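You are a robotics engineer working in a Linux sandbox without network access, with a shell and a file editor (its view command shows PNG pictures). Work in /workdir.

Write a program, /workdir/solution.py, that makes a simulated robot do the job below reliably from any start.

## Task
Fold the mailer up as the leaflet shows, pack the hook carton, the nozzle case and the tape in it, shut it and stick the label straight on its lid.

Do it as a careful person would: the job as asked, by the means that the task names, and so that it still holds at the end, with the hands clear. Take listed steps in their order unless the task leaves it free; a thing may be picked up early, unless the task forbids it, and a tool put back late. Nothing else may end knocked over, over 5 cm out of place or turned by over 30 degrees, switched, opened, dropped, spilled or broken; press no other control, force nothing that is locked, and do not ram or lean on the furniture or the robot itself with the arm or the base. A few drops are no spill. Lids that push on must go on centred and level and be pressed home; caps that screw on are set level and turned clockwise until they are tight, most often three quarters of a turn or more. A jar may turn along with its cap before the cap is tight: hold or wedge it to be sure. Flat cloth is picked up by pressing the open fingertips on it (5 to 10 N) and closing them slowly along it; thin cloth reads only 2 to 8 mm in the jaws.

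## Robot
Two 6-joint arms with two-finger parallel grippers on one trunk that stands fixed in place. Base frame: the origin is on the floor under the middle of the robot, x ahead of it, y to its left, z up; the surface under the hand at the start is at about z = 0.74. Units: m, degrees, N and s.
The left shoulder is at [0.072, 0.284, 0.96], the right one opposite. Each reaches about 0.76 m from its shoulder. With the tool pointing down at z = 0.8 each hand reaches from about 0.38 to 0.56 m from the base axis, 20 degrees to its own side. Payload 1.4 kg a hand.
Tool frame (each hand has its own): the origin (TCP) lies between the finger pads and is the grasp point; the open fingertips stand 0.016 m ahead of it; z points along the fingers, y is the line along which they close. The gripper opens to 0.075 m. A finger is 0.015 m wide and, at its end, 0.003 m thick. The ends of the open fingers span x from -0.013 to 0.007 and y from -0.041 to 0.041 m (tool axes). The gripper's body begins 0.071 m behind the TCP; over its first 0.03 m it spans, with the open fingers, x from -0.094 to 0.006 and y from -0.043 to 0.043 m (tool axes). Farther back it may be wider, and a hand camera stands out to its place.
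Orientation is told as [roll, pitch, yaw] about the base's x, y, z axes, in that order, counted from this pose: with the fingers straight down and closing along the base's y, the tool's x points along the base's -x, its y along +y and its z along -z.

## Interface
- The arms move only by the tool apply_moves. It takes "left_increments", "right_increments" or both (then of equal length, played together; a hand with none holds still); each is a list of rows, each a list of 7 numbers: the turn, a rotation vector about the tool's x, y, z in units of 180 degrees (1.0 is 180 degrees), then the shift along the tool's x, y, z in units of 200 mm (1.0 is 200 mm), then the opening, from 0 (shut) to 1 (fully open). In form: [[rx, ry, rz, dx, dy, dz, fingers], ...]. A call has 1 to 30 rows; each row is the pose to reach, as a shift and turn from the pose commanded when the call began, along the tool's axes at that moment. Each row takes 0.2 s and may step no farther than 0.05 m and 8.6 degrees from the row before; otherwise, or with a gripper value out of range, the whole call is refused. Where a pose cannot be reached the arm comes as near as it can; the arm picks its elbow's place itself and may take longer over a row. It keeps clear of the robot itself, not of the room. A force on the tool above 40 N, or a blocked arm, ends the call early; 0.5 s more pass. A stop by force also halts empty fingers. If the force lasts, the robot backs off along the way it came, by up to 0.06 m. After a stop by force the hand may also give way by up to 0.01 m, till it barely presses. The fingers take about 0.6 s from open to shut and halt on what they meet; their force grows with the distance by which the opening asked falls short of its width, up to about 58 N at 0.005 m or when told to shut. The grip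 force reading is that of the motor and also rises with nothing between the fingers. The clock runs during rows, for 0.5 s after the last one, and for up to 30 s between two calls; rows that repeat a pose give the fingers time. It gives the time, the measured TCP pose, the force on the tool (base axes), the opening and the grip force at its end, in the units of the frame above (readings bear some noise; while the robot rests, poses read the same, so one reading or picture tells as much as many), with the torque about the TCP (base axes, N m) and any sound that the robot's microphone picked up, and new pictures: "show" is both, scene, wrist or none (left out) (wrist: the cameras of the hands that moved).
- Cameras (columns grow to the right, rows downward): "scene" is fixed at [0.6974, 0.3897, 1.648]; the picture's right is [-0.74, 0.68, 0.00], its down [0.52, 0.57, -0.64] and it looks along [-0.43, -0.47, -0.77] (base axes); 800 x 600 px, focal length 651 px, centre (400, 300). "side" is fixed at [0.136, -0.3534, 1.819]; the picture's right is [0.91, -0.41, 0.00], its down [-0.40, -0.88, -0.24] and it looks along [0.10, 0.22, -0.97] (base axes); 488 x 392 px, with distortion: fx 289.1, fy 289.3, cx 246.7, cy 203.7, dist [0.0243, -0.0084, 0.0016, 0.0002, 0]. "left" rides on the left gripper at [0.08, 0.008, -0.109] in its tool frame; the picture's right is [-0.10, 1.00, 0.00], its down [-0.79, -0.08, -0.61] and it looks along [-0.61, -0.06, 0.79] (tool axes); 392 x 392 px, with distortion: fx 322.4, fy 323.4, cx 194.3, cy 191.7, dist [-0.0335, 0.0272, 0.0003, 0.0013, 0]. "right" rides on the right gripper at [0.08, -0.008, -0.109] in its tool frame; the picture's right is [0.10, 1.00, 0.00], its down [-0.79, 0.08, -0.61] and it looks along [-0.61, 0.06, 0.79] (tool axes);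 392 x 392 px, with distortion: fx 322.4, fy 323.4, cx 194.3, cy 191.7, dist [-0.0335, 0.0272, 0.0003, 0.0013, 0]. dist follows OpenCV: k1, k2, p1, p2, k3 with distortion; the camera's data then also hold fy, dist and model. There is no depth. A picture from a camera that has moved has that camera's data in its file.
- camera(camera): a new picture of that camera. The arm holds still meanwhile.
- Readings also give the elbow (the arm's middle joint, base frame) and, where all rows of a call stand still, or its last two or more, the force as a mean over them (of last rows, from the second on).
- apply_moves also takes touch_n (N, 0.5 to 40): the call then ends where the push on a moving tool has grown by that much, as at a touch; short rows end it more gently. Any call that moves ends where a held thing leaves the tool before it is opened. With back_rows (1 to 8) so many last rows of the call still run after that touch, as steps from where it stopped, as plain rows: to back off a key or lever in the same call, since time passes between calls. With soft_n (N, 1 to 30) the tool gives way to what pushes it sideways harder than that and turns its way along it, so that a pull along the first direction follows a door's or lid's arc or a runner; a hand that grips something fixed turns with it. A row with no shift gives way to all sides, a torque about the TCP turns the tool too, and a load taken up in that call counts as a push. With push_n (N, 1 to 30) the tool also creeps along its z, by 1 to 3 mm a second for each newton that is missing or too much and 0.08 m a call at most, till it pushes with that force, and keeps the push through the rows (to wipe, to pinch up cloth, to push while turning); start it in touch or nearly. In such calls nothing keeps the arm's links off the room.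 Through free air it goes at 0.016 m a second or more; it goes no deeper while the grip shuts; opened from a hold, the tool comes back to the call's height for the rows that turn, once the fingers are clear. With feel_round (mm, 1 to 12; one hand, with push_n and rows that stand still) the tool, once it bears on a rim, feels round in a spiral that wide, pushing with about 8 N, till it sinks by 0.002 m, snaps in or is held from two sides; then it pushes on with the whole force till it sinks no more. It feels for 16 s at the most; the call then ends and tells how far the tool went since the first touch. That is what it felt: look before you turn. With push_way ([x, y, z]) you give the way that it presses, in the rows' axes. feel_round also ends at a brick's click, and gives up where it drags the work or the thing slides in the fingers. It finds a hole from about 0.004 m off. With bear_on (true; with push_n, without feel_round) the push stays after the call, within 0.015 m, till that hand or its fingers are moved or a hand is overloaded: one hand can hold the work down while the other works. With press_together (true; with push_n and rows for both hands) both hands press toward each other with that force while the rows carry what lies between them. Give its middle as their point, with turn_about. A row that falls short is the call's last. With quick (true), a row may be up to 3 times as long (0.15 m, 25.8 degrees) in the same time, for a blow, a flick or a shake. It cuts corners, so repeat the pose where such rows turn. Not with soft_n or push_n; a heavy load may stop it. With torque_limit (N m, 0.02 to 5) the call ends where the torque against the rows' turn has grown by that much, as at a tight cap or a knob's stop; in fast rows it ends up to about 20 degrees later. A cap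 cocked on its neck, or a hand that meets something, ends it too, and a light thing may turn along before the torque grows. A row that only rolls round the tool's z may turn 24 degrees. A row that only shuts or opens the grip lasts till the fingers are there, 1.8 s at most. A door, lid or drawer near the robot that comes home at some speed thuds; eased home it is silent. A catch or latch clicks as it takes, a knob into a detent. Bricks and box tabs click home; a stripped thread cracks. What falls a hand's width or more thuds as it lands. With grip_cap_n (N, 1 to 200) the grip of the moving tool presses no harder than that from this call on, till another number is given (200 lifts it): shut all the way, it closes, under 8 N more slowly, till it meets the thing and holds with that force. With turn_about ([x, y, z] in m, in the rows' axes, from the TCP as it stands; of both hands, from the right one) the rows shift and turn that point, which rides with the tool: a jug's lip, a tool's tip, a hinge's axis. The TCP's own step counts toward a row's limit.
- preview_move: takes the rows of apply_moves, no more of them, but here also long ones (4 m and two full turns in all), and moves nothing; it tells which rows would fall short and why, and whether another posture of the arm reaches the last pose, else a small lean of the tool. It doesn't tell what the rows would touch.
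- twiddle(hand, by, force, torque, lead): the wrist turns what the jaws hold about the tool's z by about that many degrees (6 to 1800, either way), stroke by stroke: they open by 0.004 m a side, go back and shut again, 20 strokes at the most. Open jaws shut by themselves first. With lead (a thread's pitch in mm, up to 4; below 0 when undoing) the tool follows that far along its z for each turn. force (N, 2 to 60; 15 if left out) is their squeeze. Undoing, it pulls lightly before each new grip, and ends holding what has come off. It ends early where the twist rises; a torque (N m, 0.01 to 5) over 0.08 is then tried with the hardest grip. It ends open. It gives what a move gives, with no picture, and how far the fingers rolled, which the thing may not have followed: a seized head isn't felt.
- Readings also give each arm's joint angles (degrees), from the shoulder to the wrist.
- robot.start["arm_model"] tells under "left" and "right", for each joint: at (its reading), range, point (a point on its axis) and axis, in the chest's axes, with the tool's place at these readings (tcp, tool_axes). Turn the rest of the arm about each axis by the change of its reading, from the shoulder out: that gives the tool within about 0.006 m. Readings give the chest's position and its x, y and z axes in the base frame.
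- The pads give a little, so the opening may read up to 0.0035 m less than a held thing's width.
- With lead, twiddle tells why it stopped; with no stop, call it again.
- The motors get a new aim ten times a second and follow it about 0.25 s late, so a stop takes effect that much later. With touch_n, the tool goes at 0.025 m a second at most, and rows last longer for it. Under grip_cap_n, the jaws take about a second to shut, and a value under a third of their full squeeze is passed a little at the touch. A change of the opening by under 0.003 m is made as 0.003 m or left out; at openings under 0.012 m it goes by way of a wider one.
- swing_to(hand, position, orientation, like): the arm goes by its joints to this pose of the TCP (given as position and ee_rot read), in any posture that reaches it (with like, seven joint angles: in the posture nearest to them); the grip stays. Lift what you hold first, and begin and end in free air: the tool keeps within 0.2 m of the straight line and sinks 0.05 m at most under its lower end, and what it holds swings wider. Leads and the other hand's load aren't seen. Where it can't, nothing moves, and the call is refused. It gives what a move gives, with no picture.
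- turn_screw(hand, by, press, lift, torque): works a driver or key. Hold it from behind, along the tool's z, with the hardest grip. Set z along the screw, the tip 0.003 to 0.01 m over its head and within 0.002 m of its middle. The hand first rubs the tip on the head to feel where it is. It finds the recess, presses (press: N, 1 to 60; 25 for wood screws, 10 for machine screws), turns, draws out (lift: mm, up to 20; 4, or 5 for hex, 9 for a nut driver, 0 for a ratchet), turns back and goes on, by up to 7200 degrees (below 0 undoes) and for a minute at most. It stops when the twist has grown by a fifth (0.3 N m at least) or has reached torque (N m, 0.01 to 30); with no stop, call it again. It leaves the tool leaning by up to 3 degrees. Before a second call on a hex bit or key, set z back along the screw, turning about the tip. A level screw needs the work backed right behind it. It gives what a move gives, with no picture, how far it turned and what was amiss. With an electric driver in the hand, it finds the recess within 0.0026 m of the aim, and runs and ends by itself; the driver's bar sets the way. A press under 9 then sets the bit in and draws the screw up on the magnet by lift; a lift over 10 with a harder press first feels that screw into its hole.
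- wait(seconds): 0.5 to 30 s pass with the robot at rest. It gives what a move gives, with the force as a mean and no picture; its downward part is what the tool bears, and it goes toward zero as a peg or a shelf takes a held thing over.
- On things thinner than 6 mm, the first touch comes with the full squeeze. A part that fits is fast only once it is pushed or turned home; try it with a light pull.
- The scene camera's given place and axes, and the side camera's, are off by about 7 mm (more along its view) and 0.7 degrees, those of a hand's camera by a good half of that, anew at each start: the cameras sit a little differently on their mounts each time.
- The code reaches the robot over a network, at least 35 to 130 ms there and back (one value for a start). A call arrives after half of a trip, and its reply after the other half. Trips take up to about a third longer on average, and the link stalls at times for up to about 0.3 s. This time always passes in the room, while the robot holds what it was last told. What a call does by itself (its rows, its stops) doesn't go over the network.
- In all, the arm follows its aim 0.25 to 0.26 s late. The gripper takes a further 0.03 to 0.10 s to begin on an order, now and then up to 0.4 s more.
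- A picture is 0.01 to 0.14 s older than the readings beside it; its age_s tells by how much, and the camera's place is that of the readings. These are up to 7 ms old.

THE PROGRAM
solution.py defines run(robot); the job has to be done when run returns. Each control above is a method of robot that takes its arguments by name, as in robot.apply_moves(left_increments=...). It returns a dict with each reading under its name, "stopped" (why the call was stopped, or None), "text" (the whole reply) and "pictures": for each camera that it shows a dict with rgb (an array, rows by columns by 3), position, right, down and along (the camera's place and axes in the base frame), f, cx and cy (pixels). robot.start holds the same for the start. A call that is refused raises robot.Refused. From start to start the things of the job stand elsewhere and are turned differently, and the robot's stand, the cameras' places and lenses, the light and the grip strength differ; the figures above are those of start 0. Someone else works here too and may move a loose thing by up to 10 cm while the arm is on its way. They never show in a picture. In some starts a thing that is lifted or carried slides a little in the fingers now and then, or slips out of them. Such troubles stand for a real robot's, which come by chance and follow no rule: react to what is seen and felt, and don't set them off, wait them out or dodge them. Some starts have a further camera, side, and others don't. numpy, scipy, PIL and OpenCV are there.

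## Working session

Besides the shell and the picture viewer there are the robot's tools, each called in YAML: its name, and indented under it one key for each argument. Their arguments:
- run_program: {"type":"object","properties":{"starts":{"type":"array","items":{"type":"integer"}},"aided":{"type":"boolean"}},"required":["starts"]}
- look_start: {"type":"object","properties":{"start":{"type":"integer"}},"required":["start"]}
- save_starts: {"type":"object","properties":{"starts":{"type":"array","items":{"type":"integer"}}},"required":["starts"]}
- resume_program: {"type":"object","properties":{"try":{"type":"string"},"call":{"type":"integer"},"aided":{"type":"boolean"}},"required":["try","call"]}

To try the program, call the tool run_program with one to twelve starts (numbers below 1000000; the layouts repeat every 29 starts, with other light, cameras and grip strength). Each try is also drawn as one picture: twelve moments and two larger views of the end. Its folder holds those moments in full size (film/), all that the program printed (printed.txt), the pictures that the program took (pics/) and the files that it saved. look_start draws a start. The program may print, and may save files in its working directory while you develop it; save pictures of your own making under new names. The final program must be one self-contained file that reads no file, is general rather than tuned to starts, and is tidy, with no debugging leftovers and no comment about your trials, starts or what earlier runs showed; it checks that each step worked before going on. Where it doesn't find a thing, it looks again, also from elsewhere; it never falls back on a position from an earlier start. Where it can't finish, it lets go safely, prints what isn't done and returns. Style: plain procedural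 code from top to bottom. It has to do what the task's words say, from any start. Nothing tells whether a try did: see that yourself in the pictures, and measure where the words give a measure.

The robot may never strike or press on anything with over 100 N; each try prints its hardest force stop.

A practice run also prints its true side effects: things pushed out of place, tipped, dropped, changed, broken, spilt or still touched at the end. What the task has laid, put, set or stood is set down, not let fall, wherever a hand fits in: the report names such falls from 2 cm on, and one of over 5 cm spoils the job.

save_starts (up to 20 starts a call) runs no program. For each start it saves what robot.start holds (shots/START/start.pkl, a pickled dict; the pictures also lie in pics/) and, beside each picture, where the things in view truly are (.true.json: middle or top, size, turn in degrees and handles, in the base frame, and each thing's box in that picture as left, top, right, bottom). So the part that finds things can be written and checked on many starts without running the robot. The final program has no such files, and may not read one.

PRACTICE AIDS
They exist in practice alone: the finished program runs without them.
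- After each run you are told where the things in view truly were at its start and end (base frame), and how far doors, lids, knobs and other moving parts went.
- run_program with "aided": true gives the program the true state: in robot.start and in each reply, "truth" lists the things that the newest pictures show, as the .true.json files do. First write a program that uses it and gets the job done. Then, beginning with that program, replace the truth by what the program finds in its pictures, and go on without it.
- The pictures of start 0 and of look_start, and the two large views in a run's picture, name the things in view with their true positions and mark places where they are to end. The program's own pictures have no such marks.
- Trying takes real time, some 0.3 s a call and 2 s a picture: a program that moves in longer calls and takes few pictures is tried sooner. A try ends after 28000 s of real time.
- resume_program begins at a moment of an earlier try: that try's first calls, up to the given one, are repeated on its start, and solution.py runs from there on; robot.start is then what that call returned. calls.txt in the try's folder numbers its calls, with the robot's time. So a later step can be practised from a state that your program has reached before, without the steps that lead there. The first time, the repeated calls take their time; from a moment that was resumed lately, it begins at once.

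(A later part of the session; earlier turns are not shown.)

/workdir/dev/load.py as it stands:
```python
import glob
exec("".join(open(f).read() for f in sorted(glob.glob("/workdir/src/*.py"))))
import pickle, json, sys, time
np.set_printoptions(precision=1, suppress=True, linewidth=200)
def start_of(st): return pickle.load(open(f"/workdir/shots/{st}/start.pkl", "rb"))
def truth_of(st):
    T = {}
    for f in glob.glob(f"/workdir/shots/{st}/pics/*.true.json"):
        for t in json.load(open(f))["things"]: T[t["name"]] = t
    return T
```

View /workdir/runs/167_start214/film.png

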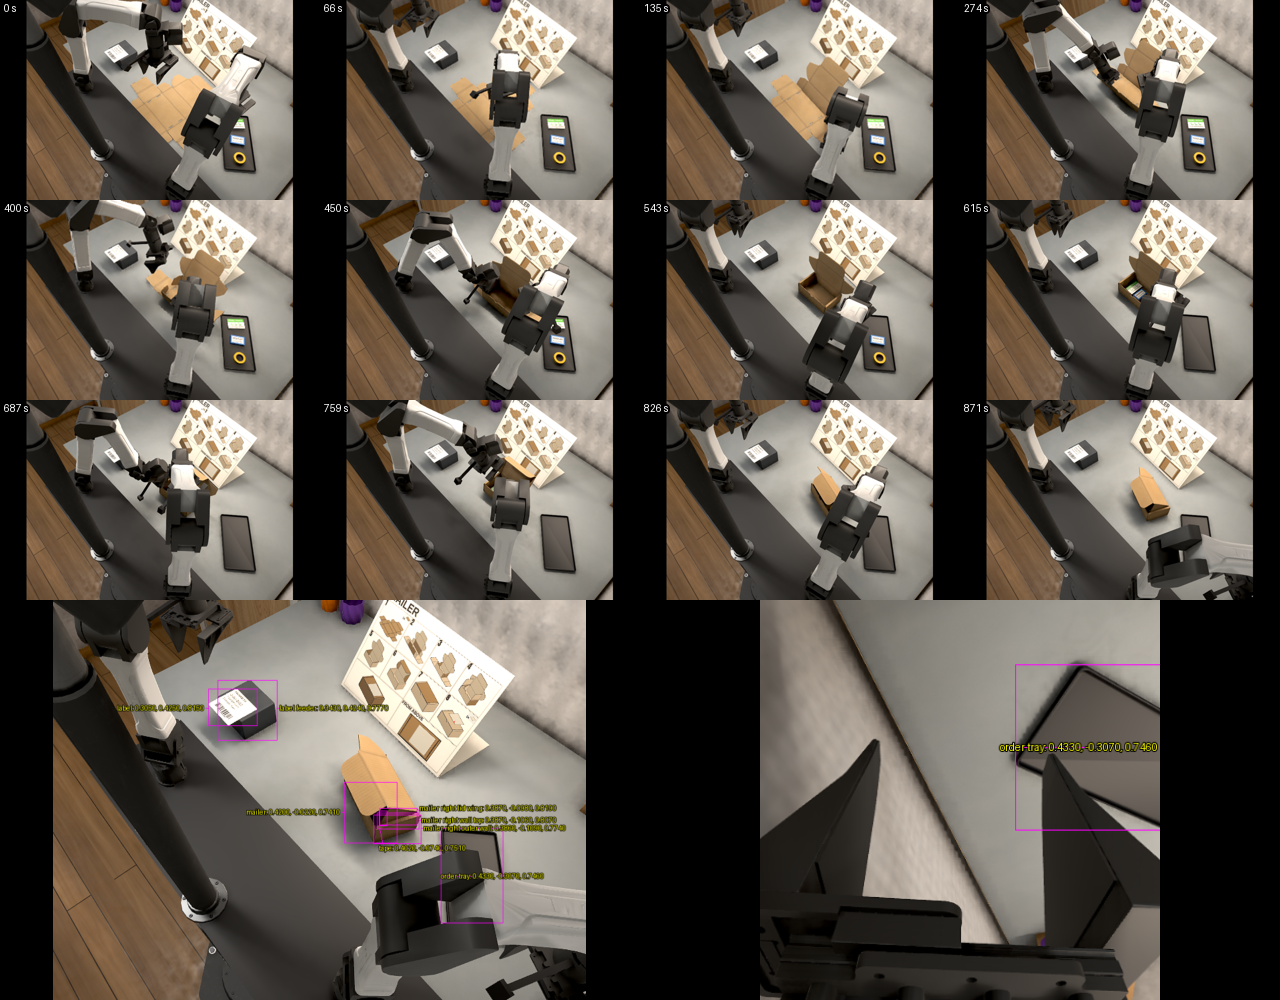

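View /workdir/runs/167_start221/film.png

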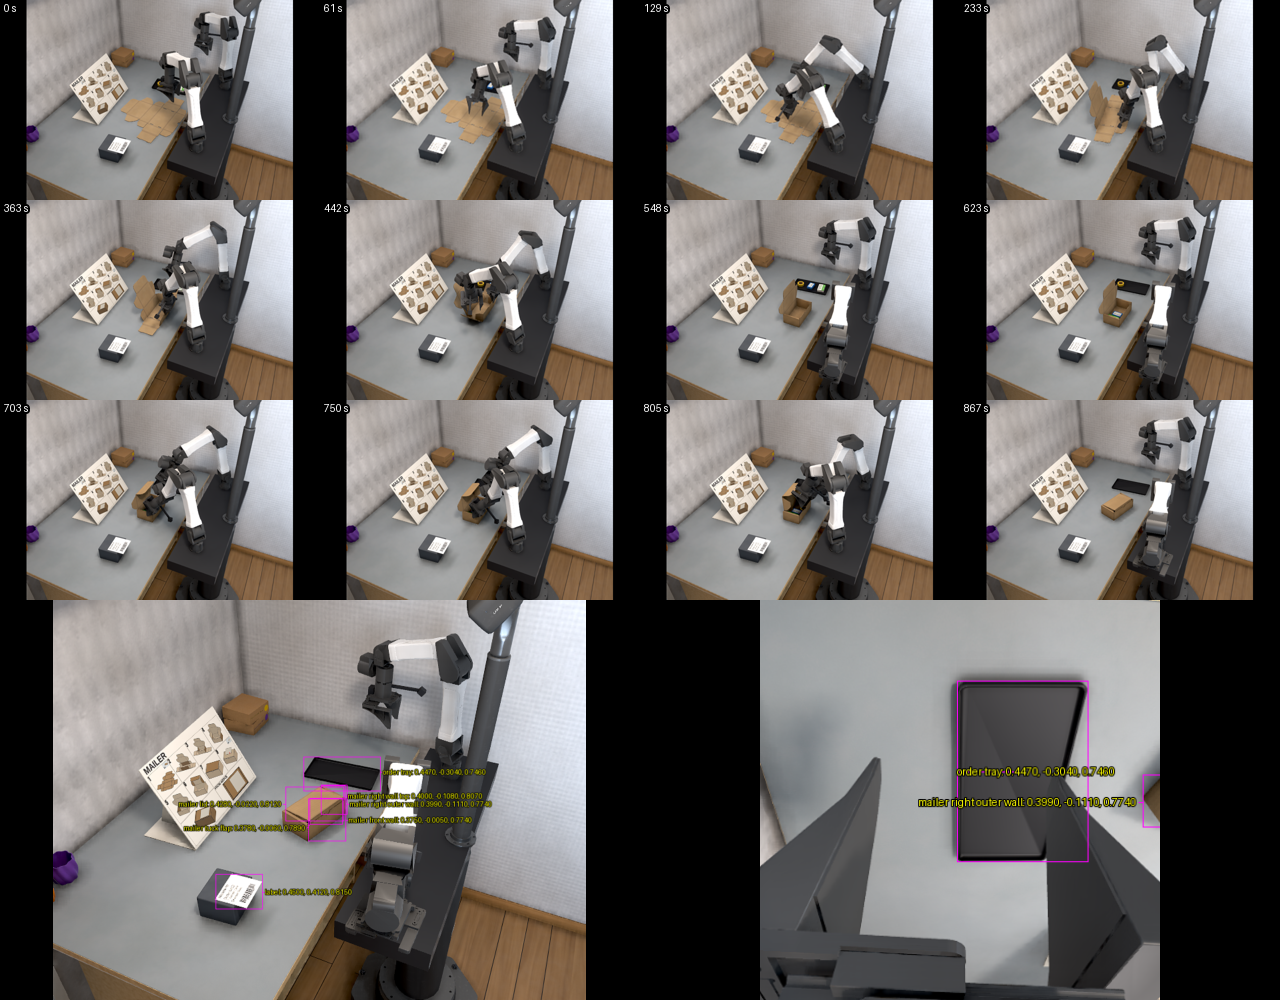

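```bash
cd /workdir && tail -75 runs/167_start214/calls.txt | cut -c1-200; ls runs/167_start214/pics | grep png | tail -30 | tr '\n' ' '; echo; tail -25 runs/167_start221/calls.txt | cut -c1-220;  ls runs/167_start221/pics | grep png | tail -40 | tr '\n' ' '; cat dev/show.py
```

```text
599 781.3 s apply_moves
600 782.8 s apply_moves
601 783.6 s apply_moves
602 784.4 s apply_moves
603 786.1 s apply_moves
604 786.9 s apply_moves
605 788.6 s apply_moves
606 790.0 s apply_moves
607 790.1 s camera
608 790.1 s camera
609 790.2 s camera
610 790.2 s camera
611 796.7 s apply_moves
612 798.7 s apply_moves
613 800.0 s apply_moves
614 801.2 s apply_moves
615 802.1 s apply_moves
616 803.7 s apply_moves
617 805.0 s apply_moves
618 806.1 s apply_moves
619 807.4 s apply_moves
620 808.4 s apply_moves
621 809.7 s apply_moves
622 811.1 s apply_moves
623 813.1 s apply_moves
624 813.9 s apply_moves
625 814.6 s apply_moves
626 815.4 s apply_moves
627 816.1 s apply_moves
628 816.9 s apply_moves
629 819.4 s wait
630 820.6 s apply_moves
631 821.8 s apply_moves
632 823.3 s apply_moves
633 825.5 s apply_moves
634 825.5 s camera
635 825.6 s camera
636 825.6 s camera
637 825.7 s camera
638 829.3 s apply_moves
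639 829.4 s camera
640 829.4 s camera
641 829.5 s camera
642 829.5 s camera
643 833.9 s apply_moves
644 835.7 s apply_moves
645 836.8 s apply_moves
646 838.2 s apply_moves
647 839.1 s apply_moves
648 839.9 s apply_moves
649 840.6 s apply_moves
650 841.8 s apply_moves
651 843.0 s apply_moves
652 844.1 s apply_moves
653 845.5 s apply_moves
654 846.8 s apply_moves
655 848.8 s apply_moves
656 851.3 s wait
657 852.7 s apply_moves
658 854.6 s apply_moves
659 856.8 s apply_moves
660 856.9 s camera
661 856.9 s camera
662 857.0 s camera
663 857.0 s camera
664 860.7 s apply_moves
665 861.8 s apply_moves
666 862.8 s apply_moves
667 863.5 s apply_moves
668 864.3 s apply_moves
669 865.5 s apply_moves
670 866.4 s apply_moves
671 867.2 s apply_moves
672 869.5 s apply_moves
673 871.4 s apply_moves
588_left.png 589_right.png 604_scene.png 605_side.png 606_left.png 607_right.png 616_scene.png 617_side.png 618_left.png 619_right.png 626_scene.png 627_side.png 628_left.png 629_right.png 641_scene.png 642_side.png 643_left.png 644_right.png 668_scene.png 669_side.png 670_left.png 671_right.png 673_scene.png 674_side.png 675_left.png 676_right.png 694_scene.png 695_side.png 696_left.png 697_right.png 
598 838.2 s apply_moves
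599 839.8 s apply_moves
600 841.2 s apply_moves
601 842.6 s apply_moves
602 844.7 s apply_moves
603 845.5 s apply_moves
604 846.3 s apply_moves
605 847.1 s apply_moves
606 849.8 s wait
607 851.2 s apply_moves
608 853.2 s apply_moves
609 855.5 s apply_moves
610 855.6 s camera
611 855.8 s camera
612 855.9 s camera
613 856.0 s camera
614 857.5 s apply_moves
615 858.8 s apply_moves
616 859.8 s apply_moves
617 860.6 s apply_moves
618 861.5 s apply_moves
619 862.7 s apply_moves
620 863.7 s apply_moves
621 864.6 s apply_moves
622 866.8 s apply_moves
522_scene.png 523_side.png 524_left.png 525_right.png 535_scene.png 536_side.png 537_left.png 538_right.png 545_scene.png 546_side.png 547_left.png 548_right.png 557_scene.png 558_side.png 559_left.png 560_right.png 567_scene.png 568_side.png 569_left.png 570_right.png 585_scene.png 586_side.png 587_left.png 588_right.png 597_scene.png 598_side.png 599_left.png 600_right.png 607_scene.png 608_side.png 609_left.png 610_right.png 622_scene.png 623_side.png 624_left.png 625_right.png 646_scene.png 647_side.png 648_left.png 649_right.png import sys, pickle, cv2, numpy as np, glob
run = (glob.glob(f"/workdir/runs/{sys.argv[1]}") + sorted(glob.glob(f"/workdir/runs/{sys.argv[1]}_*")))[0]
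L = pickle.load(open(run + "/log.pkl", "rb"))
if len(sys.argv) == 2:
    print([(i, e["tag"], e["name"]) for i, e in enumerate(L)]); sys.exit()
idx = eval("list(" + sys.argv[2] + ")") if sys.argv[2] != "all" else range(len(L))
size = int(sys.argv[3]) if len(sys.argv) > 3 else 392
cols = int(sys.argv[4]) if len(sys.argv) > 4 else 4
sys.path.insert(0, "/workdir/dev"); exec(open("/workdir/dev/load.py").read())
ims = []
for i in idx:
    e = L[i]; im = e["rgb"][..., ::-1]
    if e["name"] in ("scene", "side"):
        cam = Camera(*e["cam"]); c = np.array([e["pose"][0] + 0.02, e["pose"][1], 0.8]); q = project(cam, c)
        r = cam.focal[0] * 0.22 / np.linalg.norm(c - cam.p)
        M = np.array([[size / 2 / r, 0, size / 2 - q[0] * size / 2 / r], [0, size / 2 / r, size / 2 - q[1] * size / 2 / r]])
        im = cv2.warpAffine(im, M, (size, size), flags=cv2.INTER_CUBIC)
    else: im = cv2.resize(im[::-1, ::-1], (size, size), interpolation=cv2.INTER_CUBIC)
    im = np.ascontiguousarray(im); cv2.putText(im, f"{i % len(L)} {e['tag']} {e['name']}", (3, 14), 0, 0.5, (0, 0, 255), 1); ims.append(im)
while len(ims) % cols and len(ims) > cols: ims.append(ims[0] * 0)
cv2.imwrite("/workdir/v/a.png", np.vstack([np.hstack(ims[i:i + cols]) for i in range(0, len(ims), cols)]))
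```

```bash
cd /workdir && cat src/g_pack.py
```

```text
# ---------------------------------------------------------------- packing

# Length and width of each thing, and how far to the right of the mailer's middle it goes (mm).
GOODS = {"hook carton": (75, 48, -49), "nozzle case": (62, 40, 0), "tape": (49, 49, 52)}
BESIDE = (-40, 215, 125)  # where the hand passes the standing lid on its way between tray and mailer
OPEN_MAILER = [([0, 0, 34], [57, 95, 34]), ([60, 0, 118], [9, 138, 52]), ([57, 0, 200], [6, 78, 32])]  # as blocks, mm
Grasp = namedtuple("Grasp", "p R lean by_ends width over")


def heading_of(place):
    return np.degrees(np.arctan2(place[1] + 0.3, place[0] - 0.06))


def grasp_leeway(grasp):
    """The least leeway that a grasp leaves to the robot, and on the way to and from it to the open mailer (mm)."""
    poses, (origin, axes) = [(grasp.p, grasp.R), grasp.over], frame_of(S.pose)
    least = min(leeway("right", *pose) for pose in poses)
    for end in (park_pose("right"), at("right", BESIDE, leaning(0, grasp.lean))):
        poses += [tool_pose("right", q) for q in np.linspace(joints("right", *grasp.over), joints("right", *end[:2]), 8)[1:5]]
    gaps = [distances((p + HAND_PARTS @ R.T - origin) @ axes * 1000, OPEN_MAILER) for p, R in poses]
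    return min(least, (np.array(gaps) - [70, 50, 50, 44, 30, 30]).min())


def choose_grasp(name, place):
    """A way to take a thing at this x, y and yaw by two sides, and the place from which the hand then sees it.

    The hand leans as it has to under the standing lid; the less it leans, the nearer to its end it takes the thing.
    Where need be it comes a little askew, and the jaws turn the thing straight. The last resort is an upright hand.
    """
    yaws = [heading_of(place) + k for k in (0, 20, -20, 40, -40, 65, -65, 90, -90)] if name == "tape" else [place[2], place[2] + 180]
    choices = []
    for skews, leans in (((0,), (32, 36, 40, 28, 24)), ((12, -12, 22, -22), (32, 40, 48, 24)),
                         ((0, 12, -12, 22, -22), (18, 12)), ((0, -12, 12), (0,))):
        choices += [(yaw, skew, lean, False) for skew in skews for lean in leans for yaw in yaws]
        if name == "nozzle case" and skews == (0,):
            choices += [(yaw + 90, 0, lean, True) for lean in (32, 36, 40, 24, 16) for yaw in yaws]
    grasps = []
    for yaw, skew, lean, by_ends in choices:
        R, ahead = turn(Z, yaw + skew) @ stance(0, lean), min(2, 1.3 * lean - 39) - 0.4 * (GOODS[name][0] - 62)
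        ahead = 4 if name == "tape" or by_ends or not lean else ahead
        tip = np.r_[place[:2], TABLE + 0.011] + ahead / 1000 * turn(Z, yaw)[:, 0]
        for sight in (turn(Z, yaw + skew) @ stance(0, angle) for angle in (lean, lean / 2, 0)):
            grasps.append(Grasp(tip - R @ TIP, R, lean, by_ends, GOODS[name][0 if by_ends else 1], (tip - 0.115 * sight[:, 2], sight)))
    return within_reach(((grasp_leeway(grasp), grasp) for grasp in grasps), name)


def holds(width):
    return abs(S.last["right_opening"] * 1000 - width + 1) < 6


def pick(name):
    """Find a thing, take it gently by two sides and lift it. Gives the grasp, or None if it was missed.

    A thing that only an upright hand reaches is just turned across the arm's way, for the next attempt.
    """
    place = search(name)
    for _ in range(4):
        grasp = choose_grasp(name, place)
        travel({"right": (*grasp.over, JAW)})
        before, (score, place) = place, spot(look("right"), name, place, 0.13, 0.001)
        print("close look %.2f" % score, None if place is None else (place - before) * [1000, 1000, 1])  #dev
        if score < 0.35:
            park("right")
            place = search(name)
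        elif np.linalg.norm((place - before)[:2]) < 0.015:
            break
    else:
        raise Failed("the %s is not seen well enough" % name)
    grasp = choose_grasp(name, place)
    judge(name, place)  #dev
    p, R, opening = grasp.p, grasp.R, min(JAW, grasp.width / 1000 + 0.027)
    travel({"right": (*grasp.over, JAW)})
    go("right", p + Z * 0.025, R, opening, step=0.025)
    go("right", p, R, step=0.008)
    go("right", p, R, 0, rest=6, grip_cap_n=12)
    rep("gripped %d %s" % (grasp.lean, grasp.by_ends), "right")  #dev
    if not grasp.lean:
        R = turn(Z, heading_of(place) - 55) @ DOWN
        go("right", p + Z * 0.002, R)
    elif holds(grasp.width):
        go("right", p + Z * 0.04, R, step=0.015)
        go("right", *grasp.over)
        return grasp if holds(grasp.width) else None
    go("right", *aim("right"), opening, rest=2)
    go("right", p + Z * 0.1, R)
    return None


def set_down(u, v, axes, opening):
    """Lower the held thing the last bit, let go and take the hand out.

    The fingertips stay level with the neighbours' tops; lower down they would shove those under the lid's wing.
    """
    z = 20 - min(0, lag("right")[2])
    trace("right", [((u, v, z), axes)], step=0.005)
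    rep("down", "right")  #dev
    trace("right", [((u, v, z), axes, opening)], rest=2)
    trace("right", [((u, v, z + 15), axes, opening)], step=0.008)
    trace("right", [((u - 3, v * 0.7, 60), axes, opening), ((u - 15, v * 0.6, 115), axes, opening)])


def follow_mailer():
    """Have the left hand measure the mailer anew, unless the fixed cameras show that it is still in its place."""
    state, share = fit_mailer([look(name) for name in S.fixed], last_state(), np.r_[10, 10, 0.7, 1, 1, 4, np.ones(len(HINGES))])
    print("follow %.2f" % share, (state - last_state())[:6])  #dev
    if share < 0.7 or np.abs(state - last_state())[:6].max() > 6:
        locate("left")
        park("left")


def put_in(name, grasp):
    """Take the held thing to its place in the mailer. False if it is lost on the way.

    Beside a wall the hand leans away from it; it never leans so far back that it would meet the front wall.
    """
    (length, _, v), lean = GOODS[name], min(grasp.lean, 34)
    axes = stance(-90, 0, lean) if grasp.by_ends else leaning(-v / 4.7, lean)
    u = 0 if grasp.by_ends else min(46 - length / 2, 1.3 * lean - 35)
    travel({"right": at("right", BESIDE, axes)})
    follow_mailer()
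    trace("right", [((u - 15, v * 0.6, 110), axes)])
    if not holds(grasp.width):
        return False
    trace("right", [((u, v * 0.7, 60), axes), ((u, v, 28), axes)], step=0.015)
    held = holds(grasp.width)
    set_down(u, v, axes, grasp.width + 4)
    return held


def put_right(name, u, v, yaw):
    """Take a thing that has dropped into the mailer by its sides again, and move it to its place."""
    _, width, goal = GOODS[name]
    tip, slope = np.clip(u, -7, 10), np.tan(np.radians(yaw))
    v, opening = v + (tip - u) * slope, min(75, width * np.hypot(1, slope) + 16 * abs(slope) + 12)
    v = np.clip(v, opening / 2 - 80, 80 - opening / 2)
    axes = leaning(-v / 4.7, 32)
    travel({"right": at("right", (tip - 12, v * 0.6, 115), axes, opening)})
    trace("right", [((tip, v * 0.7, 60), axes, opening), ((tip, v, 36), axes, opening)], step=0.015)
    trace("right", [((tip, v, 15), axes, opening)], step=0.005)
    rep("beside", "right")  #dev
    if tip_height("right") < 21:
        trace("right", [((tip, v, 13), axes)], rest=6, grip_cap_n=12)
    rep("regripped", "right")  #dev
    if holds(width):
        end, upright = min(tip + 7 - u, 16), leaning(-goal / 4.7, 32)
        trace("right", [((tip, v, 20), axes), ((end, goal, 24), upright)], step=0.01)
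        return set_down(end, goal, upright, width + 5)
    trace("right", [((tip, v, 15), axes, opening)], rest=2)
    trace("right", [((tip, v, 36), axes, opening), ((tip, v * 0.7, 60), axes, opening), ((tip - 12, v * 0.6, 115), axes, opening)])


def seen_inside(name):
    """A thing's u, v (mm) and yaw in the mailer, mirrored as for the right hand; None if it is not in it."""
    views = locate("right", viewpoint="above")
    score, place = max((spot(view, name, S.pose, 0.11, 0.002) for view in views.values()), key=lambda found: found[0])
    print("packed", name, "%.2f" % score, None if place is None else local(np.r_[place[:2], TABLE])[:2])  #dev
    show_items()  #dev
    if score < 0.2:
        return None
    u, v = (place - S.pose)[:2] @ turn(Z, S.pose[2])[:2, :2] * [1000, -1000]
    yaw = 0 if name == "tape" else (S.pose[2] - place[2] + 90) % 180 - 90
    return (u, v, yaw) if abs(u) < 38 and abs(v) < 70 else None


def in_the_way(name, u, v, yaw):
    """Whether a thing would hinder the flap, a wing or the next thing, and lies so that it can be taken again."""
    length, _, goal = GOODS[name]
    return abs(yaw) < 40 and (u - length / 2 < -45 or abs(v) > 57 or name != "tape" and abs(v - goal) > 11)


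def pack_thing(name):
    """Tells whether it got in."""
    grasp = pick(name)
    if not grasp:
        return False
    brought = put_in(name, grasp)
    place = seen_inside(name)
    for _ in range(2):
        if place and in_the_way(name, *place):
            put_right(name, *place)
            place = seen_inside(name)
    return brought or place is not None


def pack():
    for name in GOODS:
        for _ in range(5):
            packed = pack_thing(name)
            park("right")
            if packed:
                break
        else:
            raise Failed("the %s does not get into the mailer" % name)
```

```bash
cd /workdir && cat > dev/mont.py <<'E'
import sys, cv2, numpy as np, json
run = "/workdir/runs/" + sys.argv[1] + "/pics/"
c = np.array(eval(sys.argv[2])); size = int(sys.argv[3]); cols = int(sys.argv[4])
ims = []
for n in sys.argv[5:]:
    im = cv2.imread(run + n + ".png")
    if "scene" in n or "side" in n:
        j = json.load(open(run + "000_" + n.split("_")[1] + ".json"))
        d = c - j["position"]; z = d @ j["along"]; f = j.get("f", j.get("fx"))
        q = (j["cx"] + f * (d @ j["right"]) / z, j["cy"] + f * (d @ j["down"]) / z); r = f * 0.17 / z
        M = np.array([[size / 2 / r, 0, size / 2 - q[0] * size / 2 / r], [0, size / 2 / r, size / 2 - q[1] * size / 2 / r]])
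        im = cv2.warpAffine(im, M, (size, size), flags=cv2.INTER_CUBIC)
    else:
        im = cv2.resize(im[::-1, ::-1], (size, size), interpolation=cv2.INTER_CUBIC)
    im = np.ascontiguousarray(im); cv2.putText(im, n, (3, 14), 0, 0.5, (0, 0, 255), 1); ims.append(im)
while len(ims) % cols and len(ims) > cols: ims.append(ims[0] * 0)
cv2.imwrite("/workdir/v/a.png", np.vstack([np.hstack(ims[i:i + cols]) for i in range(0, len(ims), cols)]))
E
cat runs/167_start221/pics/000_scene.json | head -c 600; python dev/mont.py 167_start221 "(0.43,-0.02,0.8)" 400 4 522_scene 523_side 525_right 600_right 622_scene 623_side 625_right 646_scene
```

```text
{"position": [-0.161, 1.255, 1.909], "right": [-0.9126, -0.4089, 0.0], "down": [-0.2509, 0.5599, -0.7897], "along": [0.3229, -0.7206, -0.6135], "f": 824.2, "cx": 400.0, "cy": 300.0, "age_s": 0.07}
```

View /workdir/v/a.png

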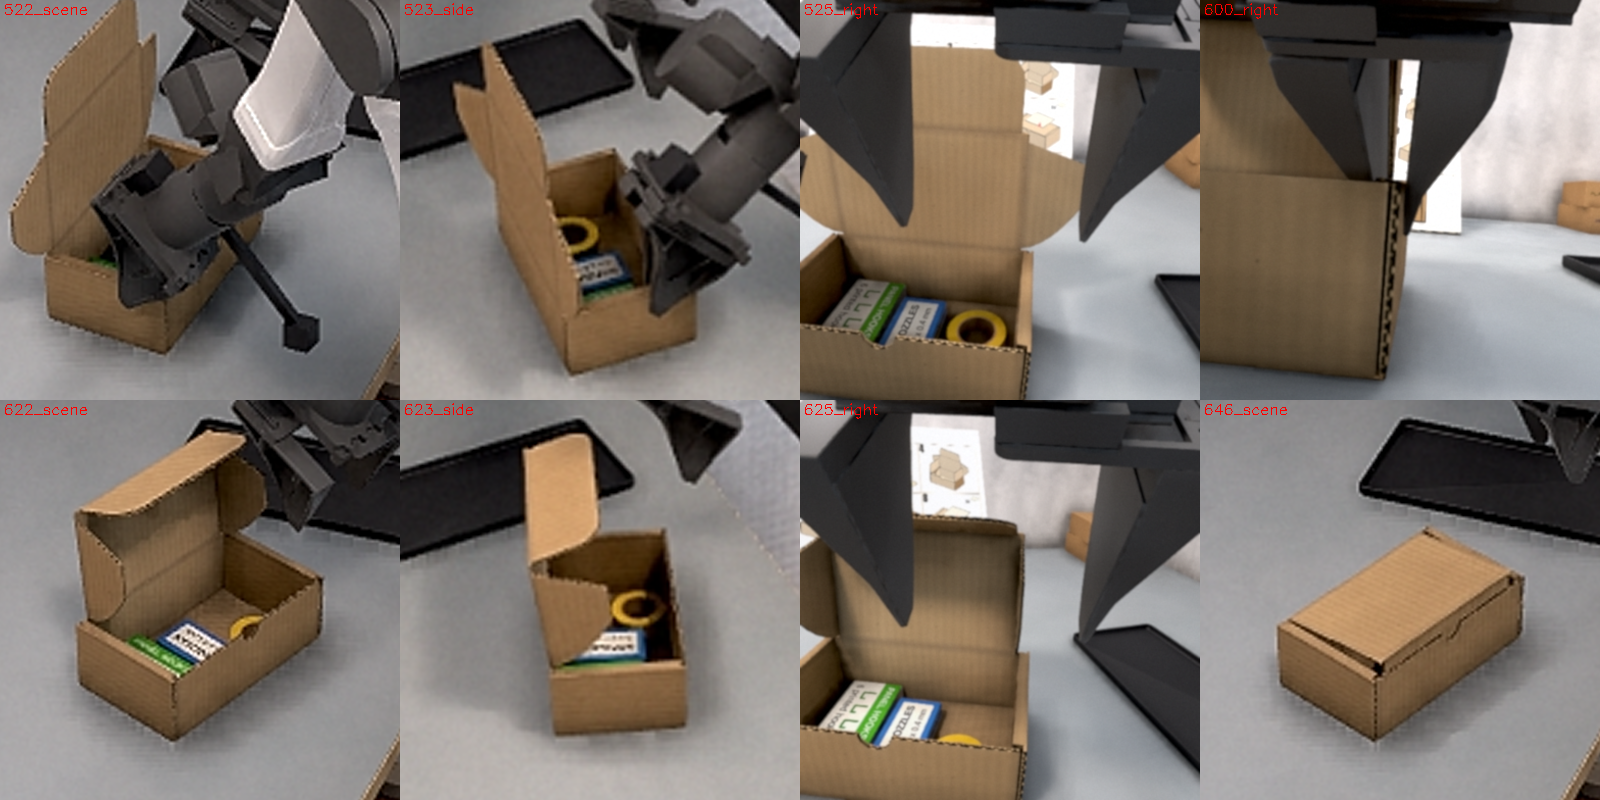

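```bash
cd /workdir && python dev/mont.py 167_start221 "(0.43,-0.02,0.8)" 320 5 523_side 536_side 546_side 558_side 568_side 586_side 598_side 608_side 623_side 622_scene 525_right 538_right 548_right 560_right 570_right 587_left 599_left 609_left 625_right 607_scene; grep -n "def shift_mailer" -A32 src/*.py | cut -d- -f3- | head -80;  grep -n "def lean_on" -A22 src/*.py | cut -d- -f3-
```

```text
src/f_sides.py:25:def shift_mailer(hand, pose):
    """Take the load off the mailer, which this hand holds, and slide it to a new pose."""
    for _ in range(2):
        go(hand, *where(hand))
    p, R = where(hand)
    spin = turn(Z, pose[2] - S.pose[2])
    go(hand, frame_of(pose)[0] + spin @ (p - frame_of(S.pose)[0]), spin @ R, step=0.015, swing=4)
    S.pose = np.array(pose, float)
    go(hand, *where(hand))


def take_front_wall(hand):
    angle = S.folds["front"]
    ahead, z = polar(angle, 46.5)
    point, axes = np.array([-54 - ahead, 60, z]), stance(-90, 90 - angle, 26)
    trace(hand, [(point - 60 * axes[:, 2] + [0, 0, 50], axes, 45), (point - 50 * axes[:, 2], axes, 45)])
    trace(hand, [(point, axes, 45)], step=0.02)
    trace(hand, [(point, axes, 0)], rest=3)
    if not pinches_card(hand):
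        raise Failed("the front wall is not caught")


def insist(hand, stop, most=30):
    """Make up for what the arm gives under a springy load at this stop."""
    for _ in range(2):
        extra = -lag(hand)
        trace(hand, [(stop[0] + extra * min(1, most / np.linalg.norm(extra)), *stop[1:])], step=0.01)


# The hand's stance at each bend of an ear; behind the back ear it leans far out, to pass under the lid's wing.
EAR_STANCES = {"back": {0: (0, 0, 58), 45: (15, 14, 61), 65: (32, 36, 58), 81: (38, 52, 46), 97: (32, 54, 30), 138: (15, 51, 24)},
               "front": {0: (-45, 20, 20), 45: (0, 25, 35), 90: (-15, 28, 35), 138: (-60, 10, 45)}}

src/c_frame.py:60:def lean_on(hand, force=16):
    """Press what the hand holds straight down on the table, by loading each joint with its share of the force."""
    q, missing = joints(hand, *reading(hand)), Z * force
    slopes = np.array([tool_pose(hand, q + 0.01 * e)[0] - tool_pose(hand, q)[0] for e in np.eye(6)]) / np.radians(0.01)
    for _ in range(3):
        q = q - np.degrees(slopes @ missing / JOINT_STIFFNESS)
        reached = go(hand, *true_pose(hand, *tool_pose(hand, q)), step=0.01, swing=3)
        missing = Z * (force - S.last[hand + "_ft_force"][2]) * 0.7
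        if missing[2] < 2.5 or not reached:
            break
    rep("lean", hand)  #dev


def hold(hand, u, v, axes):
    """Pin the card to the table with the fingertips."""
    travel({hand: at(hand, (u, v, 70), axes)})
    trace(hand, [((u, v, 14), axes)])
    trace(hand, [((u, v, 3), axes)], step=0.006)
    bear_down(13, hand)


def feel_table(hand, stop):
    """Press a fingertip on the table at this stop, and tell how far over the stop the table is felt (mm)."""
```

View /workdir/v/a.png

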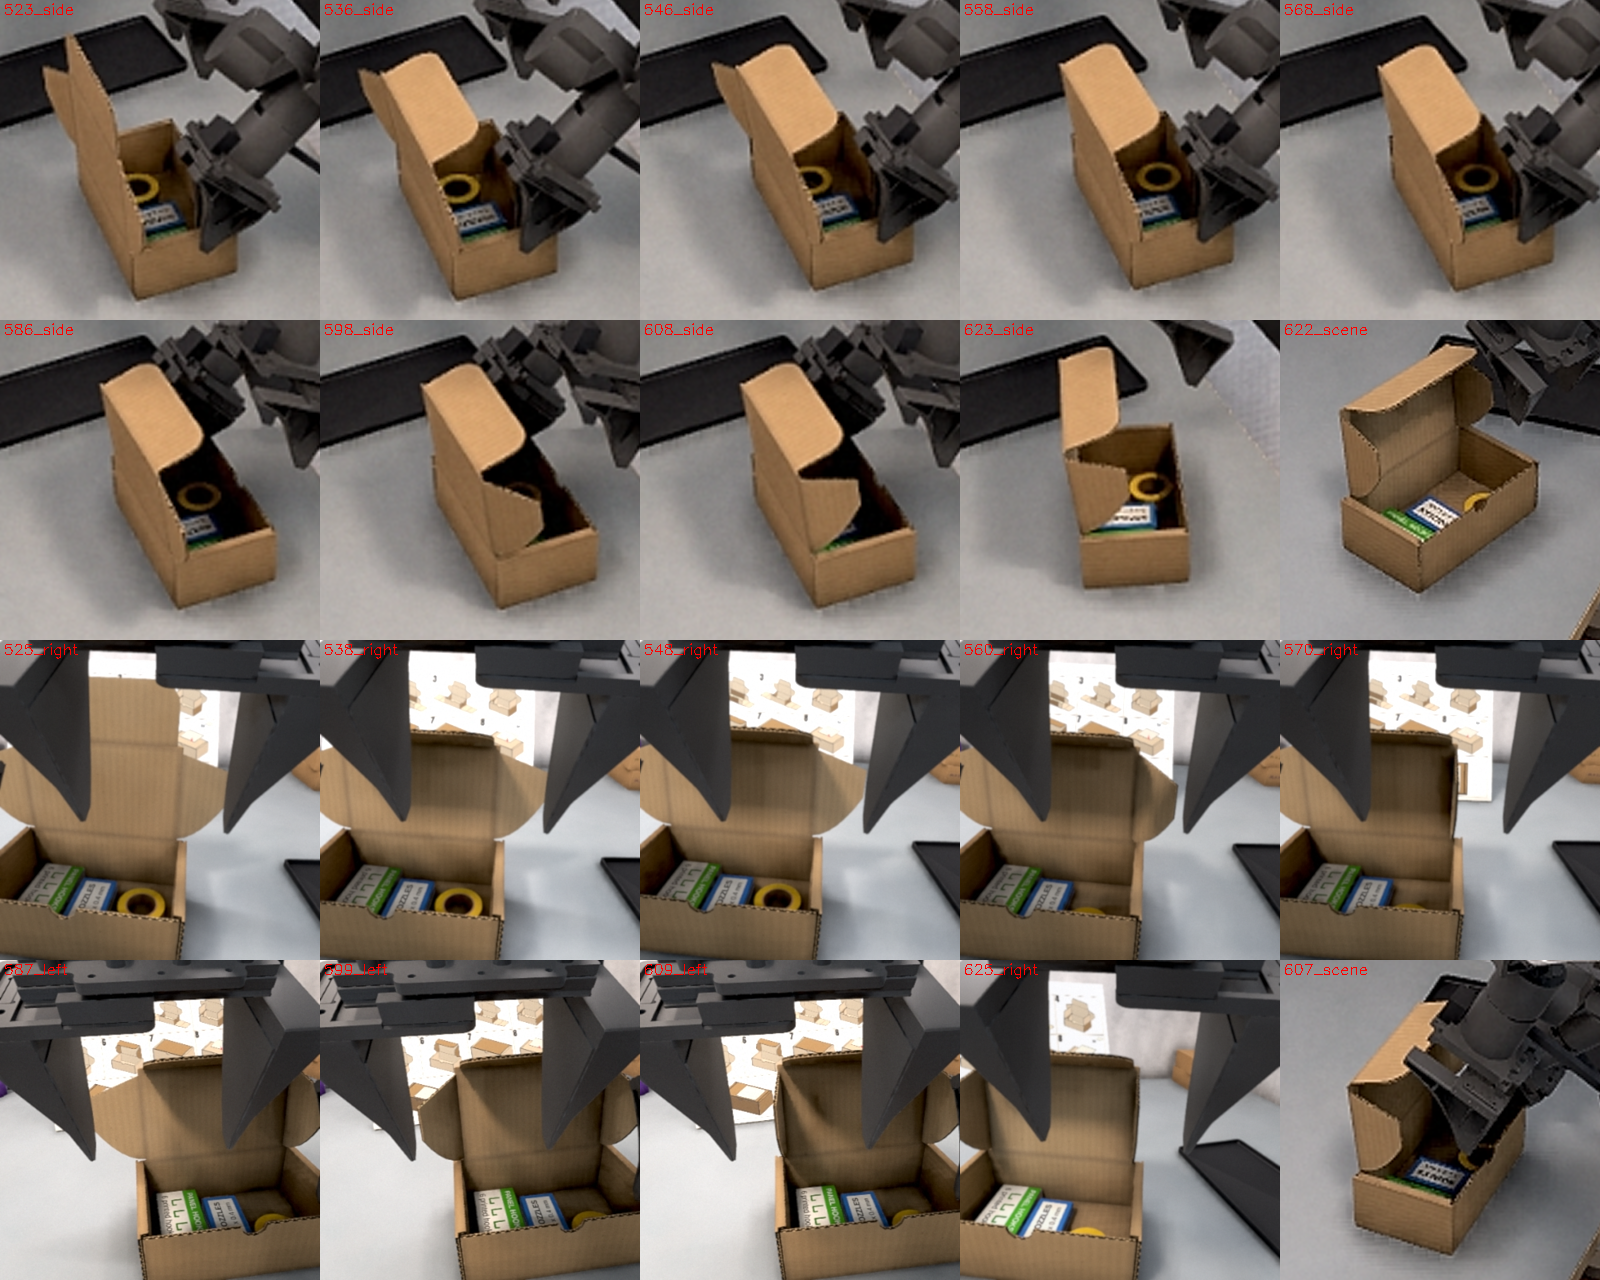

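```bash
cd /workdir && python dev/mont.py 167_start214 "(0.42,-0.02,0.8)" 400 4 628_left 641_scene 642_side 644_right 668_scene 669_side 673_scene 676_right; cat dev/devlib.py; sed -n 505,545p runs/167_start221/calls.txt | tr '\n' ';'
```

```text
# ---------------------------------------------------------------- dev only
import pickle, time, os
np.set_printoptions(precision=1, suppress=True, linewidth=200)
LOG = []
_print0 = print; _OUT = []
def print(*a, **k):
    if not _OUT: _OUT.append(open("out.txt", "w"))
    _print0(*a, **k, file=_OUT[0], flush=True)
_T0 = time.time()
_look0 = look
def look(name):
    r = S.robot.camera(camera=name)
    v = View(name, hand_camera(name, reading(name)) if name in HANDS else S.fixed[name], balanced(r["pictures"][name]["rgb"]), {h: (*where(h), S.last[h + "_opening"]) for h in HANDS})
    S.truth = r.get("truth")
    LOG.append(dict(tag=getattr(S, "tag", ""), name=name, cam=tuple(v.camera), rgb=r["pictures"][name]["rgb"], truth=S.truth, t=S.last["t"], hands={h: (*where(h), S.last[h + "_opening"]) for h in HANDS}, pose=getattr(S, "pose", None), folds=dict(getattr(S, "folds", {}))))
    return v
def dump():
    pickle.dump(LOG, open("log.pkl", "wb"))
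class Counting:
    def __init__(self, robot, n=0): self.r = robot; self.n = n; self.start = robot.start
    def __getattr__(self, k):
        f = getattr(self.r, k)
        if k == "Refused": return f
        def g(**kw):
            self.n += 1
            return f(**kw)
        return g
def checkpoint(name):
    d = {k: v for k, v in vars(S).items() if k != "robot"}
    d["last"] = {k: v for k, v in d["last"].items() if k != "pictures"}
    d["fixed"] = {k: tuple(v) for k, v in S.fixed.items()}; d["mount"] = {k: tuple(v) for k, v in S.mount.items()}
    d["calls"] = S.robot.n
    pickle.dump(d, open(f"ck_{name}.pkl", "wb"))
    print("CK", name, "call", S.robot.n, "t", S.last["t"], "wall %.0f" % (time.time() - _T0))
def restore(robot, path):
    vars(S).update(pickle.load(open(path, "rb")))
    S.fixed = {k: Camera(*v) for k, v in S.fixed.items()}; S.mount = {k: Camera(*v) for k, v in S.mount.items()}
    S.robot = Counting(robot, S.calls); S.heard = []
    if not hasattr(S, "aside"): S.aside, S.parked = dict.fromkeys(HANDS, 0), set()
    if not hasattr(S, "play"): S.play = {n: (2, 0.5) if n in HANDS else (1, 0.03) for n in (*HANDS, *S.fixed)}
def local(p):
    o, A = frame_of(S.pose)
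    return A.T @ (p - o) * 1000
def rep(tag, *hands):
    o, A = frame_of(S.pose)
    for h in hands or HANDS:
        p, R = where(h); pa, Ra = aim(h)
        print(tag, h[0], "tip", local(p + R @ TIP), "lag", A.T @ (p + R @ TIP - pa - Ra @ TIP) * 1000, "rot", A.T @ turn_of(R @ Ra.T), "F", A.T @ S.last[h + "_ft_force"], "op %.1f" % (S.last[h + "_opening"] * 1000), S.last["stopped"] or "", *[l for l in S.last["text"].split("\n") if "reach" in l or "sound" in l or "click" in l])
def angles(tag, *cams):
    S.tag = tag; T = {}
    for c in cams or ("scene",):
        look(c)
        T.update({t["name"]: t for t in S.truth or []})
    m = T.get("mailer")
    short = lambda n: "".join(w[0] for w in n.split()[1:]).upper()
    print(tag, "TRUE", m and (np.round(np.array(m["centre"]) * 1000), m["yaw"] + 90, m["tilt"]), " ".join("%s=%.0f" % (short(n), t["now"]) for n, t in sorted(T.items()) if "now" in t and abs(t["now"]) > 1))
    return T
def tell(tag, *hands):
    T = {t["name"]: t for t in S.last.get("truth") or []}
    m = T.get("mailer")
    short = lambda n: "".join(w[0] for w in n.split()[1:]).upper()
    print(tag, "t%.0f" % S.last["t"], m and ((local(np.array(m["centre"]))[:2]), "%.0f" % (m["yaw"] + 90 - S.pose[2]), m["tilt"]), " ".join("%s=%.0f" % (short(n), t["now"]) for n, t in sorted(T.items()) if "now" in t and abs(t["now"]) > 1))
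    for h in hands: rep("   ", h)
    return T
_move0 = move
def move(ways, **kw):
    for h, way in ways.items():
        r = [round(room(h, *read_pose(h, *w[:2]))) for w in way]
        if min(r) < 3: print("ROOM", h, r)
    ok = _move0(ways, **kw)
    if not ok:
        print("SHORT", S.stopped, [l for l in S.last["text"].split("\n") if "reach" in l])
        S.shorts = getattr(S, "shorts", 0) + 1
        if S.shorts > 9: raise Failed("too many stops")
    return ok
_send0 = send
def send(rows, **kw):
    r = _send0(rows, **kw)
    if r: print("STOP", r[:70])
    for l in S.last["text"].split("\n"):
        if any(k in l for k in ("sound", "click", "heard", "thud")): print("SOUND", l)
    return r
FULL = {"front": "front wall", "back": "back wall", "lid": "lid", "flap": "tuck flap"}
for _h in HANDS: FULL.update({_h + " front ear": _h + " front ear", _h + " back ear": _h + " back ear", _h + " wing": _h + " lid wing", _h + " outer": _h + " outer wall", _h + " top": _h + " wall top", _h + " inner": _h + " inner wall"})
def preview(hand, stops):
    p0, R0 = S.command[hand]; rows = []
    for st in stops:
        p, R, op = at(hand, *st); p, R = read_pose(hand, p, R)
        rows.append([*(turn_of(R0.T @ R) / 180), *(R0.T @ (p - p0) / 0.2), op / JAW])
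    return S.robot.preview_move(**{hand + "_increments": rows})

def peek(tag, cam, *hands):
    S.tag = tag; look(cam)
    short = lambda n: "".join(w[0] for w in n.split()[1:]).upper()
    print(tag, " ".join("%s=%.1f" % (short(t["name"]), t["now"]) for t in sorted(S.truth or [], key=lambda t: t["name"]) if "now" in t and abs(t["now"]) > 2))
    for h in hands: rep("    ", h)
import sys
SH = {k: "".join(w[0] for w in k.split()).upper() if " " in k else k for k in FULL}
def recent(n=4): return {t["name"]: t for e in LOG[-n:] for t in e["truth"] or []}
def truth_pose(T):
    A, B, yaws = [], [], []
    for k, uv in (("front", (-54, 0)), ("back", (54, 0)), ("left outer", (0, 93.3)), ("right outer", (0, -93.3))):
        if "mailer " + FULL[k] in T: A.append(uv); B.append(np.array(T["mailer " + FULL[k]]["pivot"][:2]) * 1000)
    if "mailer" in T: A.append((0, 0)); B.append(np.array(T["mailer"]["centre"][:2]) * 1000); yaws.append((T["mailer"]["yaw"] + 180) % 180 - 90)
    for k in ("front", "back", "lid", "flap"):
        if "mailer " + FULL[k] in T: a = np.array(T["mailer " + FULL[k]]["axis"]); a = a * np.sign(a[1]); yaws.append(np.degrees(np.arctan2(-a[0], a[1])))
    if not A and "mailer lid" in T and getattr(S, "folds", {}).get("back", 0) > 87: A.append((54, 0)); B.append(np.array(T["mailer lid"]["pivot"][:2]) * 1000)
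    if not A or not yaws: return None
    yaw = np.mean(yaws); return np.r_[(np.array(B) - np.array(A) @ turn(Z, yaw)[:2, :2].T).mean(0) / 1000, yaw]
def gauged(p, yaw):
    m, g = S.anchor, S.gauge
    return np.r_[m[:2] + g[:2] + turn(Z, g[2])[:2, :2] @ (np.array(p[:2]) - m[:2]), yaw + g[2]]
_locate0 = locate
def locate(*hands, **kw):
    f = sys._getframe(1); S.tag = "%s:%d" % (f.f_code.co_name, f.f_lineno - f.f_code.co_firstlineno)
    before, old = S.pose, dict(S.folds)
    try: return _locate0(*hands, **kw)
    finally:
        n = len(S.fixed) + 2; T = recent(n); tp = truth_pose(T)
        for e in LOG[-n:]: e["worked"] = dict(kw.get("worked", ())); e["fit"] = S.state; e["locked"] = set(S.locked)
        err = "" if tp is None or not hasattr(S, "gauge") else (S.pose - gauged(tp, tp[2])) * [1000, 1000, 1]
        tr = {k: T["mailer " + n]["now"] for k, n in FULL.items() if "mailer " + n in T}
        show = [k for k in HINGES if k in kw.get("worked", ()) or abs(S.folds[k] - old[k]) > 3 or k in tr and abs(tr[k] - S.folds[k]) > 4]
        d = turn(Z, -before[2])[:2, :2] @ (S.pose - before)[:2] * 1000
        print(S.tag, "c%d t%.0f" % (S.robot.n, S.last["t"]), "(%.0f %.0f %.0f)" % (*S.pose[:2] * 1000, S.pose[2]), "moved %.0f %.0f %.0f" % (*d, S.pose[2] - before[2]), "err", err, "tilt %.1f" % np.hypot(*S.state[3:5]), "sh %.2f" % S.share,
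              " ".join("%s=%.0f%s" % (SH[k], S.folds[k], "/%.0f" % tr[k] if k in tr else "") for k in show))
def judge(name, place):
    t = recent(1).get(name)
    if t: e = place - gauged(t["centre"], t["yaw"] + (90 if name == "label" else 0)); print("  spot error", e[:2] * 1000, "%.0f" % ((e[2] + 90) % 180 - 90))
def show_items():
    T = recent(); m = truth_pose(T); line = ""
    for n in GOODS:
        if n in T and m is not None:
            t = T[n]; q = turn(Z, -m[2]) @ (np.array(t["centre"]) - [*m[:2], TABLE]) * 1000
            if abs(q[1]) < 120: line += " %s %.0f %.0f %.0f y%.0f t%.0f" % (n[:4], *q, (t["yaw"] - m[2] + 90) % 180 - 90, t["tilt"])
    print("  items", line)
def lab(tag, *cams):
    S.tag = tag
    for c in cams: look(c)
    T = recent(len(cams) or 1); t = T.get("label"); f = T.get("mailer lid")
    if t and f and np.hypot(*(np.array(t["centre"]) - f["pivot"])[:2]) < 0.12:
        a = np.array(f["axis"]) * np.sign(f["axis"][1]); yw = np.degrees(np.arctan2(-a[0], a[1]))
        d = turn(Z, -yw) @ (np.array(t["centre"]) - f["pivot"]) * 1000 + [54, 0, 0]
        print(tag, "TRUE label", d, "yaw %.0f" % (t["yaw"] + 90 - yw), "tilt", t["tilt"], "z", (np.array(t["foot_top_z"]) - TABLE) * 1000, "lid", f["now"])
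    else: print(tag, t and (t["centre"], t["yaw"], t["tilt"], t["foot_top_z"]))
def first(robot):
    begin(Counting(robot)); find_mailer(); S.tag = "start"
    tp = truth_pose(recent(len(S.fixed)))
    if tp is not None: S.anchor, S.gauge = tp, S.pose - tp; print("gauge", S.gauge * [1000, 1000, 1], "pose", S.pose * [1000, 1000, 1])
def chain(robot, begin_at=0, stop_at=99, ck=None):
    try:
        if ck: restore(robot, ck)
        else: first(robot); checkpoint("0")
        for i, stage in list(enumerate(STAGES))[begin_at:stop_at]:
            stage(); checkpoint(str(i + 1)); _print0(i + 1, S.robot.n, end="; ")
    except Failed as e: print("FAILED", e); _print0("FAILED", e)
    except Exception:
        import traceback; print(traceback.format_exc()); _print0("ERROR", traceback.format_exc()[-300:])
    finally: dump()
STAGES = [raise_walls, prepare_sides, lock_sides, pack, crease_lid, close, label]
def revive(robot, run, ck, tag, calls):
    """State of an earlier try just after the locate with this tag."""
    restore(robot, "/workdir/runs/%s/ck_%s.pkl" % (run, ck)); S.robot.n = calls
    e = [e for e in pickle.load(open("/workdir/runs/%s/log.pkl" % run, "rb")) if e["tag"] == tag][-1]
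    S.last = robot.start if "left_position" in robot.start else robot.wait(seconds=0.5)
    S.pose = e["pose"]; p, R, op = at("left", *VIEWPOINTS["side"])
    S.command = {"left": read_pose("left", p, R), "right": reading("right")}; S.opening = {"left": op, "right": 0}
    st = e["fit"]; S.pose, S.folds, S.locked = np.r_[st[:2] / 1000, st[5]], dict(zip(HINGES, st[6:])), e["locked"]
def adopt(robot, ck):
    """Calibration of another try on the same start, state from the truth."""
    restore(robot, "/workdir/runs/" + ck)
    S.last = robot.start if "left_position" in robot.start else robot.wait(seconds=0.5)
    S.command = {h: reading(h) for h in HANDS}; S.opening = {h: S.last[h + "_opening"] for h in HANDS}
    S.aside, S.parked = dict.fromkeys(HANDS, 0), set()
    T = angles("adopt", *S.fixed, *HANDS); tp = truth_pose(T); S.pose = gauged(tp, tp[2])
    S.folds.update({k: T["mailer " + n]["now"] for k, n in FULL.items() if "mailer " + n in T})
    rep("adopted")
505 708.0 s apply_moves;506 708.9 s apply_moves;507 710.5 s apply_moves;508 712.0 s apply_moves;509 712.1 s camera;510 712.2 s camera;511 712.3 s camera;512 712.5 s camera;513 717.6 s apply_moves;514 718.9 s apply_moves;515 720.7 s apply_moves;516 725.5 s apply_moves;517 727.6 s apply_moves;518 729.0 s apply_moves;519 730.0 s apply_moves;520 732.5 s apply_moves;521 732.6 s camera;522 732.7 s camera;523 732.9 s camera;524 733.0 s camera;525 737.8 s apply_moves;526 738.8 s apply_moves;527 741.1 s apply_moves;528 743.9 s apply_moves;529 745.7 s apply_moves;530 749.7 s apply_moves;531 749.8 s camera;532 750.0 s camera;533 750.1 s camera;534 750.2 s camera;535 752.3 s apply_moves;536 753.6 s apply_moves;537 754.9 s apply_moves;538 756.5 s apply_moves;539 757.7 s apply_moves;540 759.2 s apply_moves;541 760.0 s apply_moves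;542 761.9 s apply_moves;543 762.7 s apply_moves;544 763.5 s apply_moves;545 764.4 s apply_moves;
```

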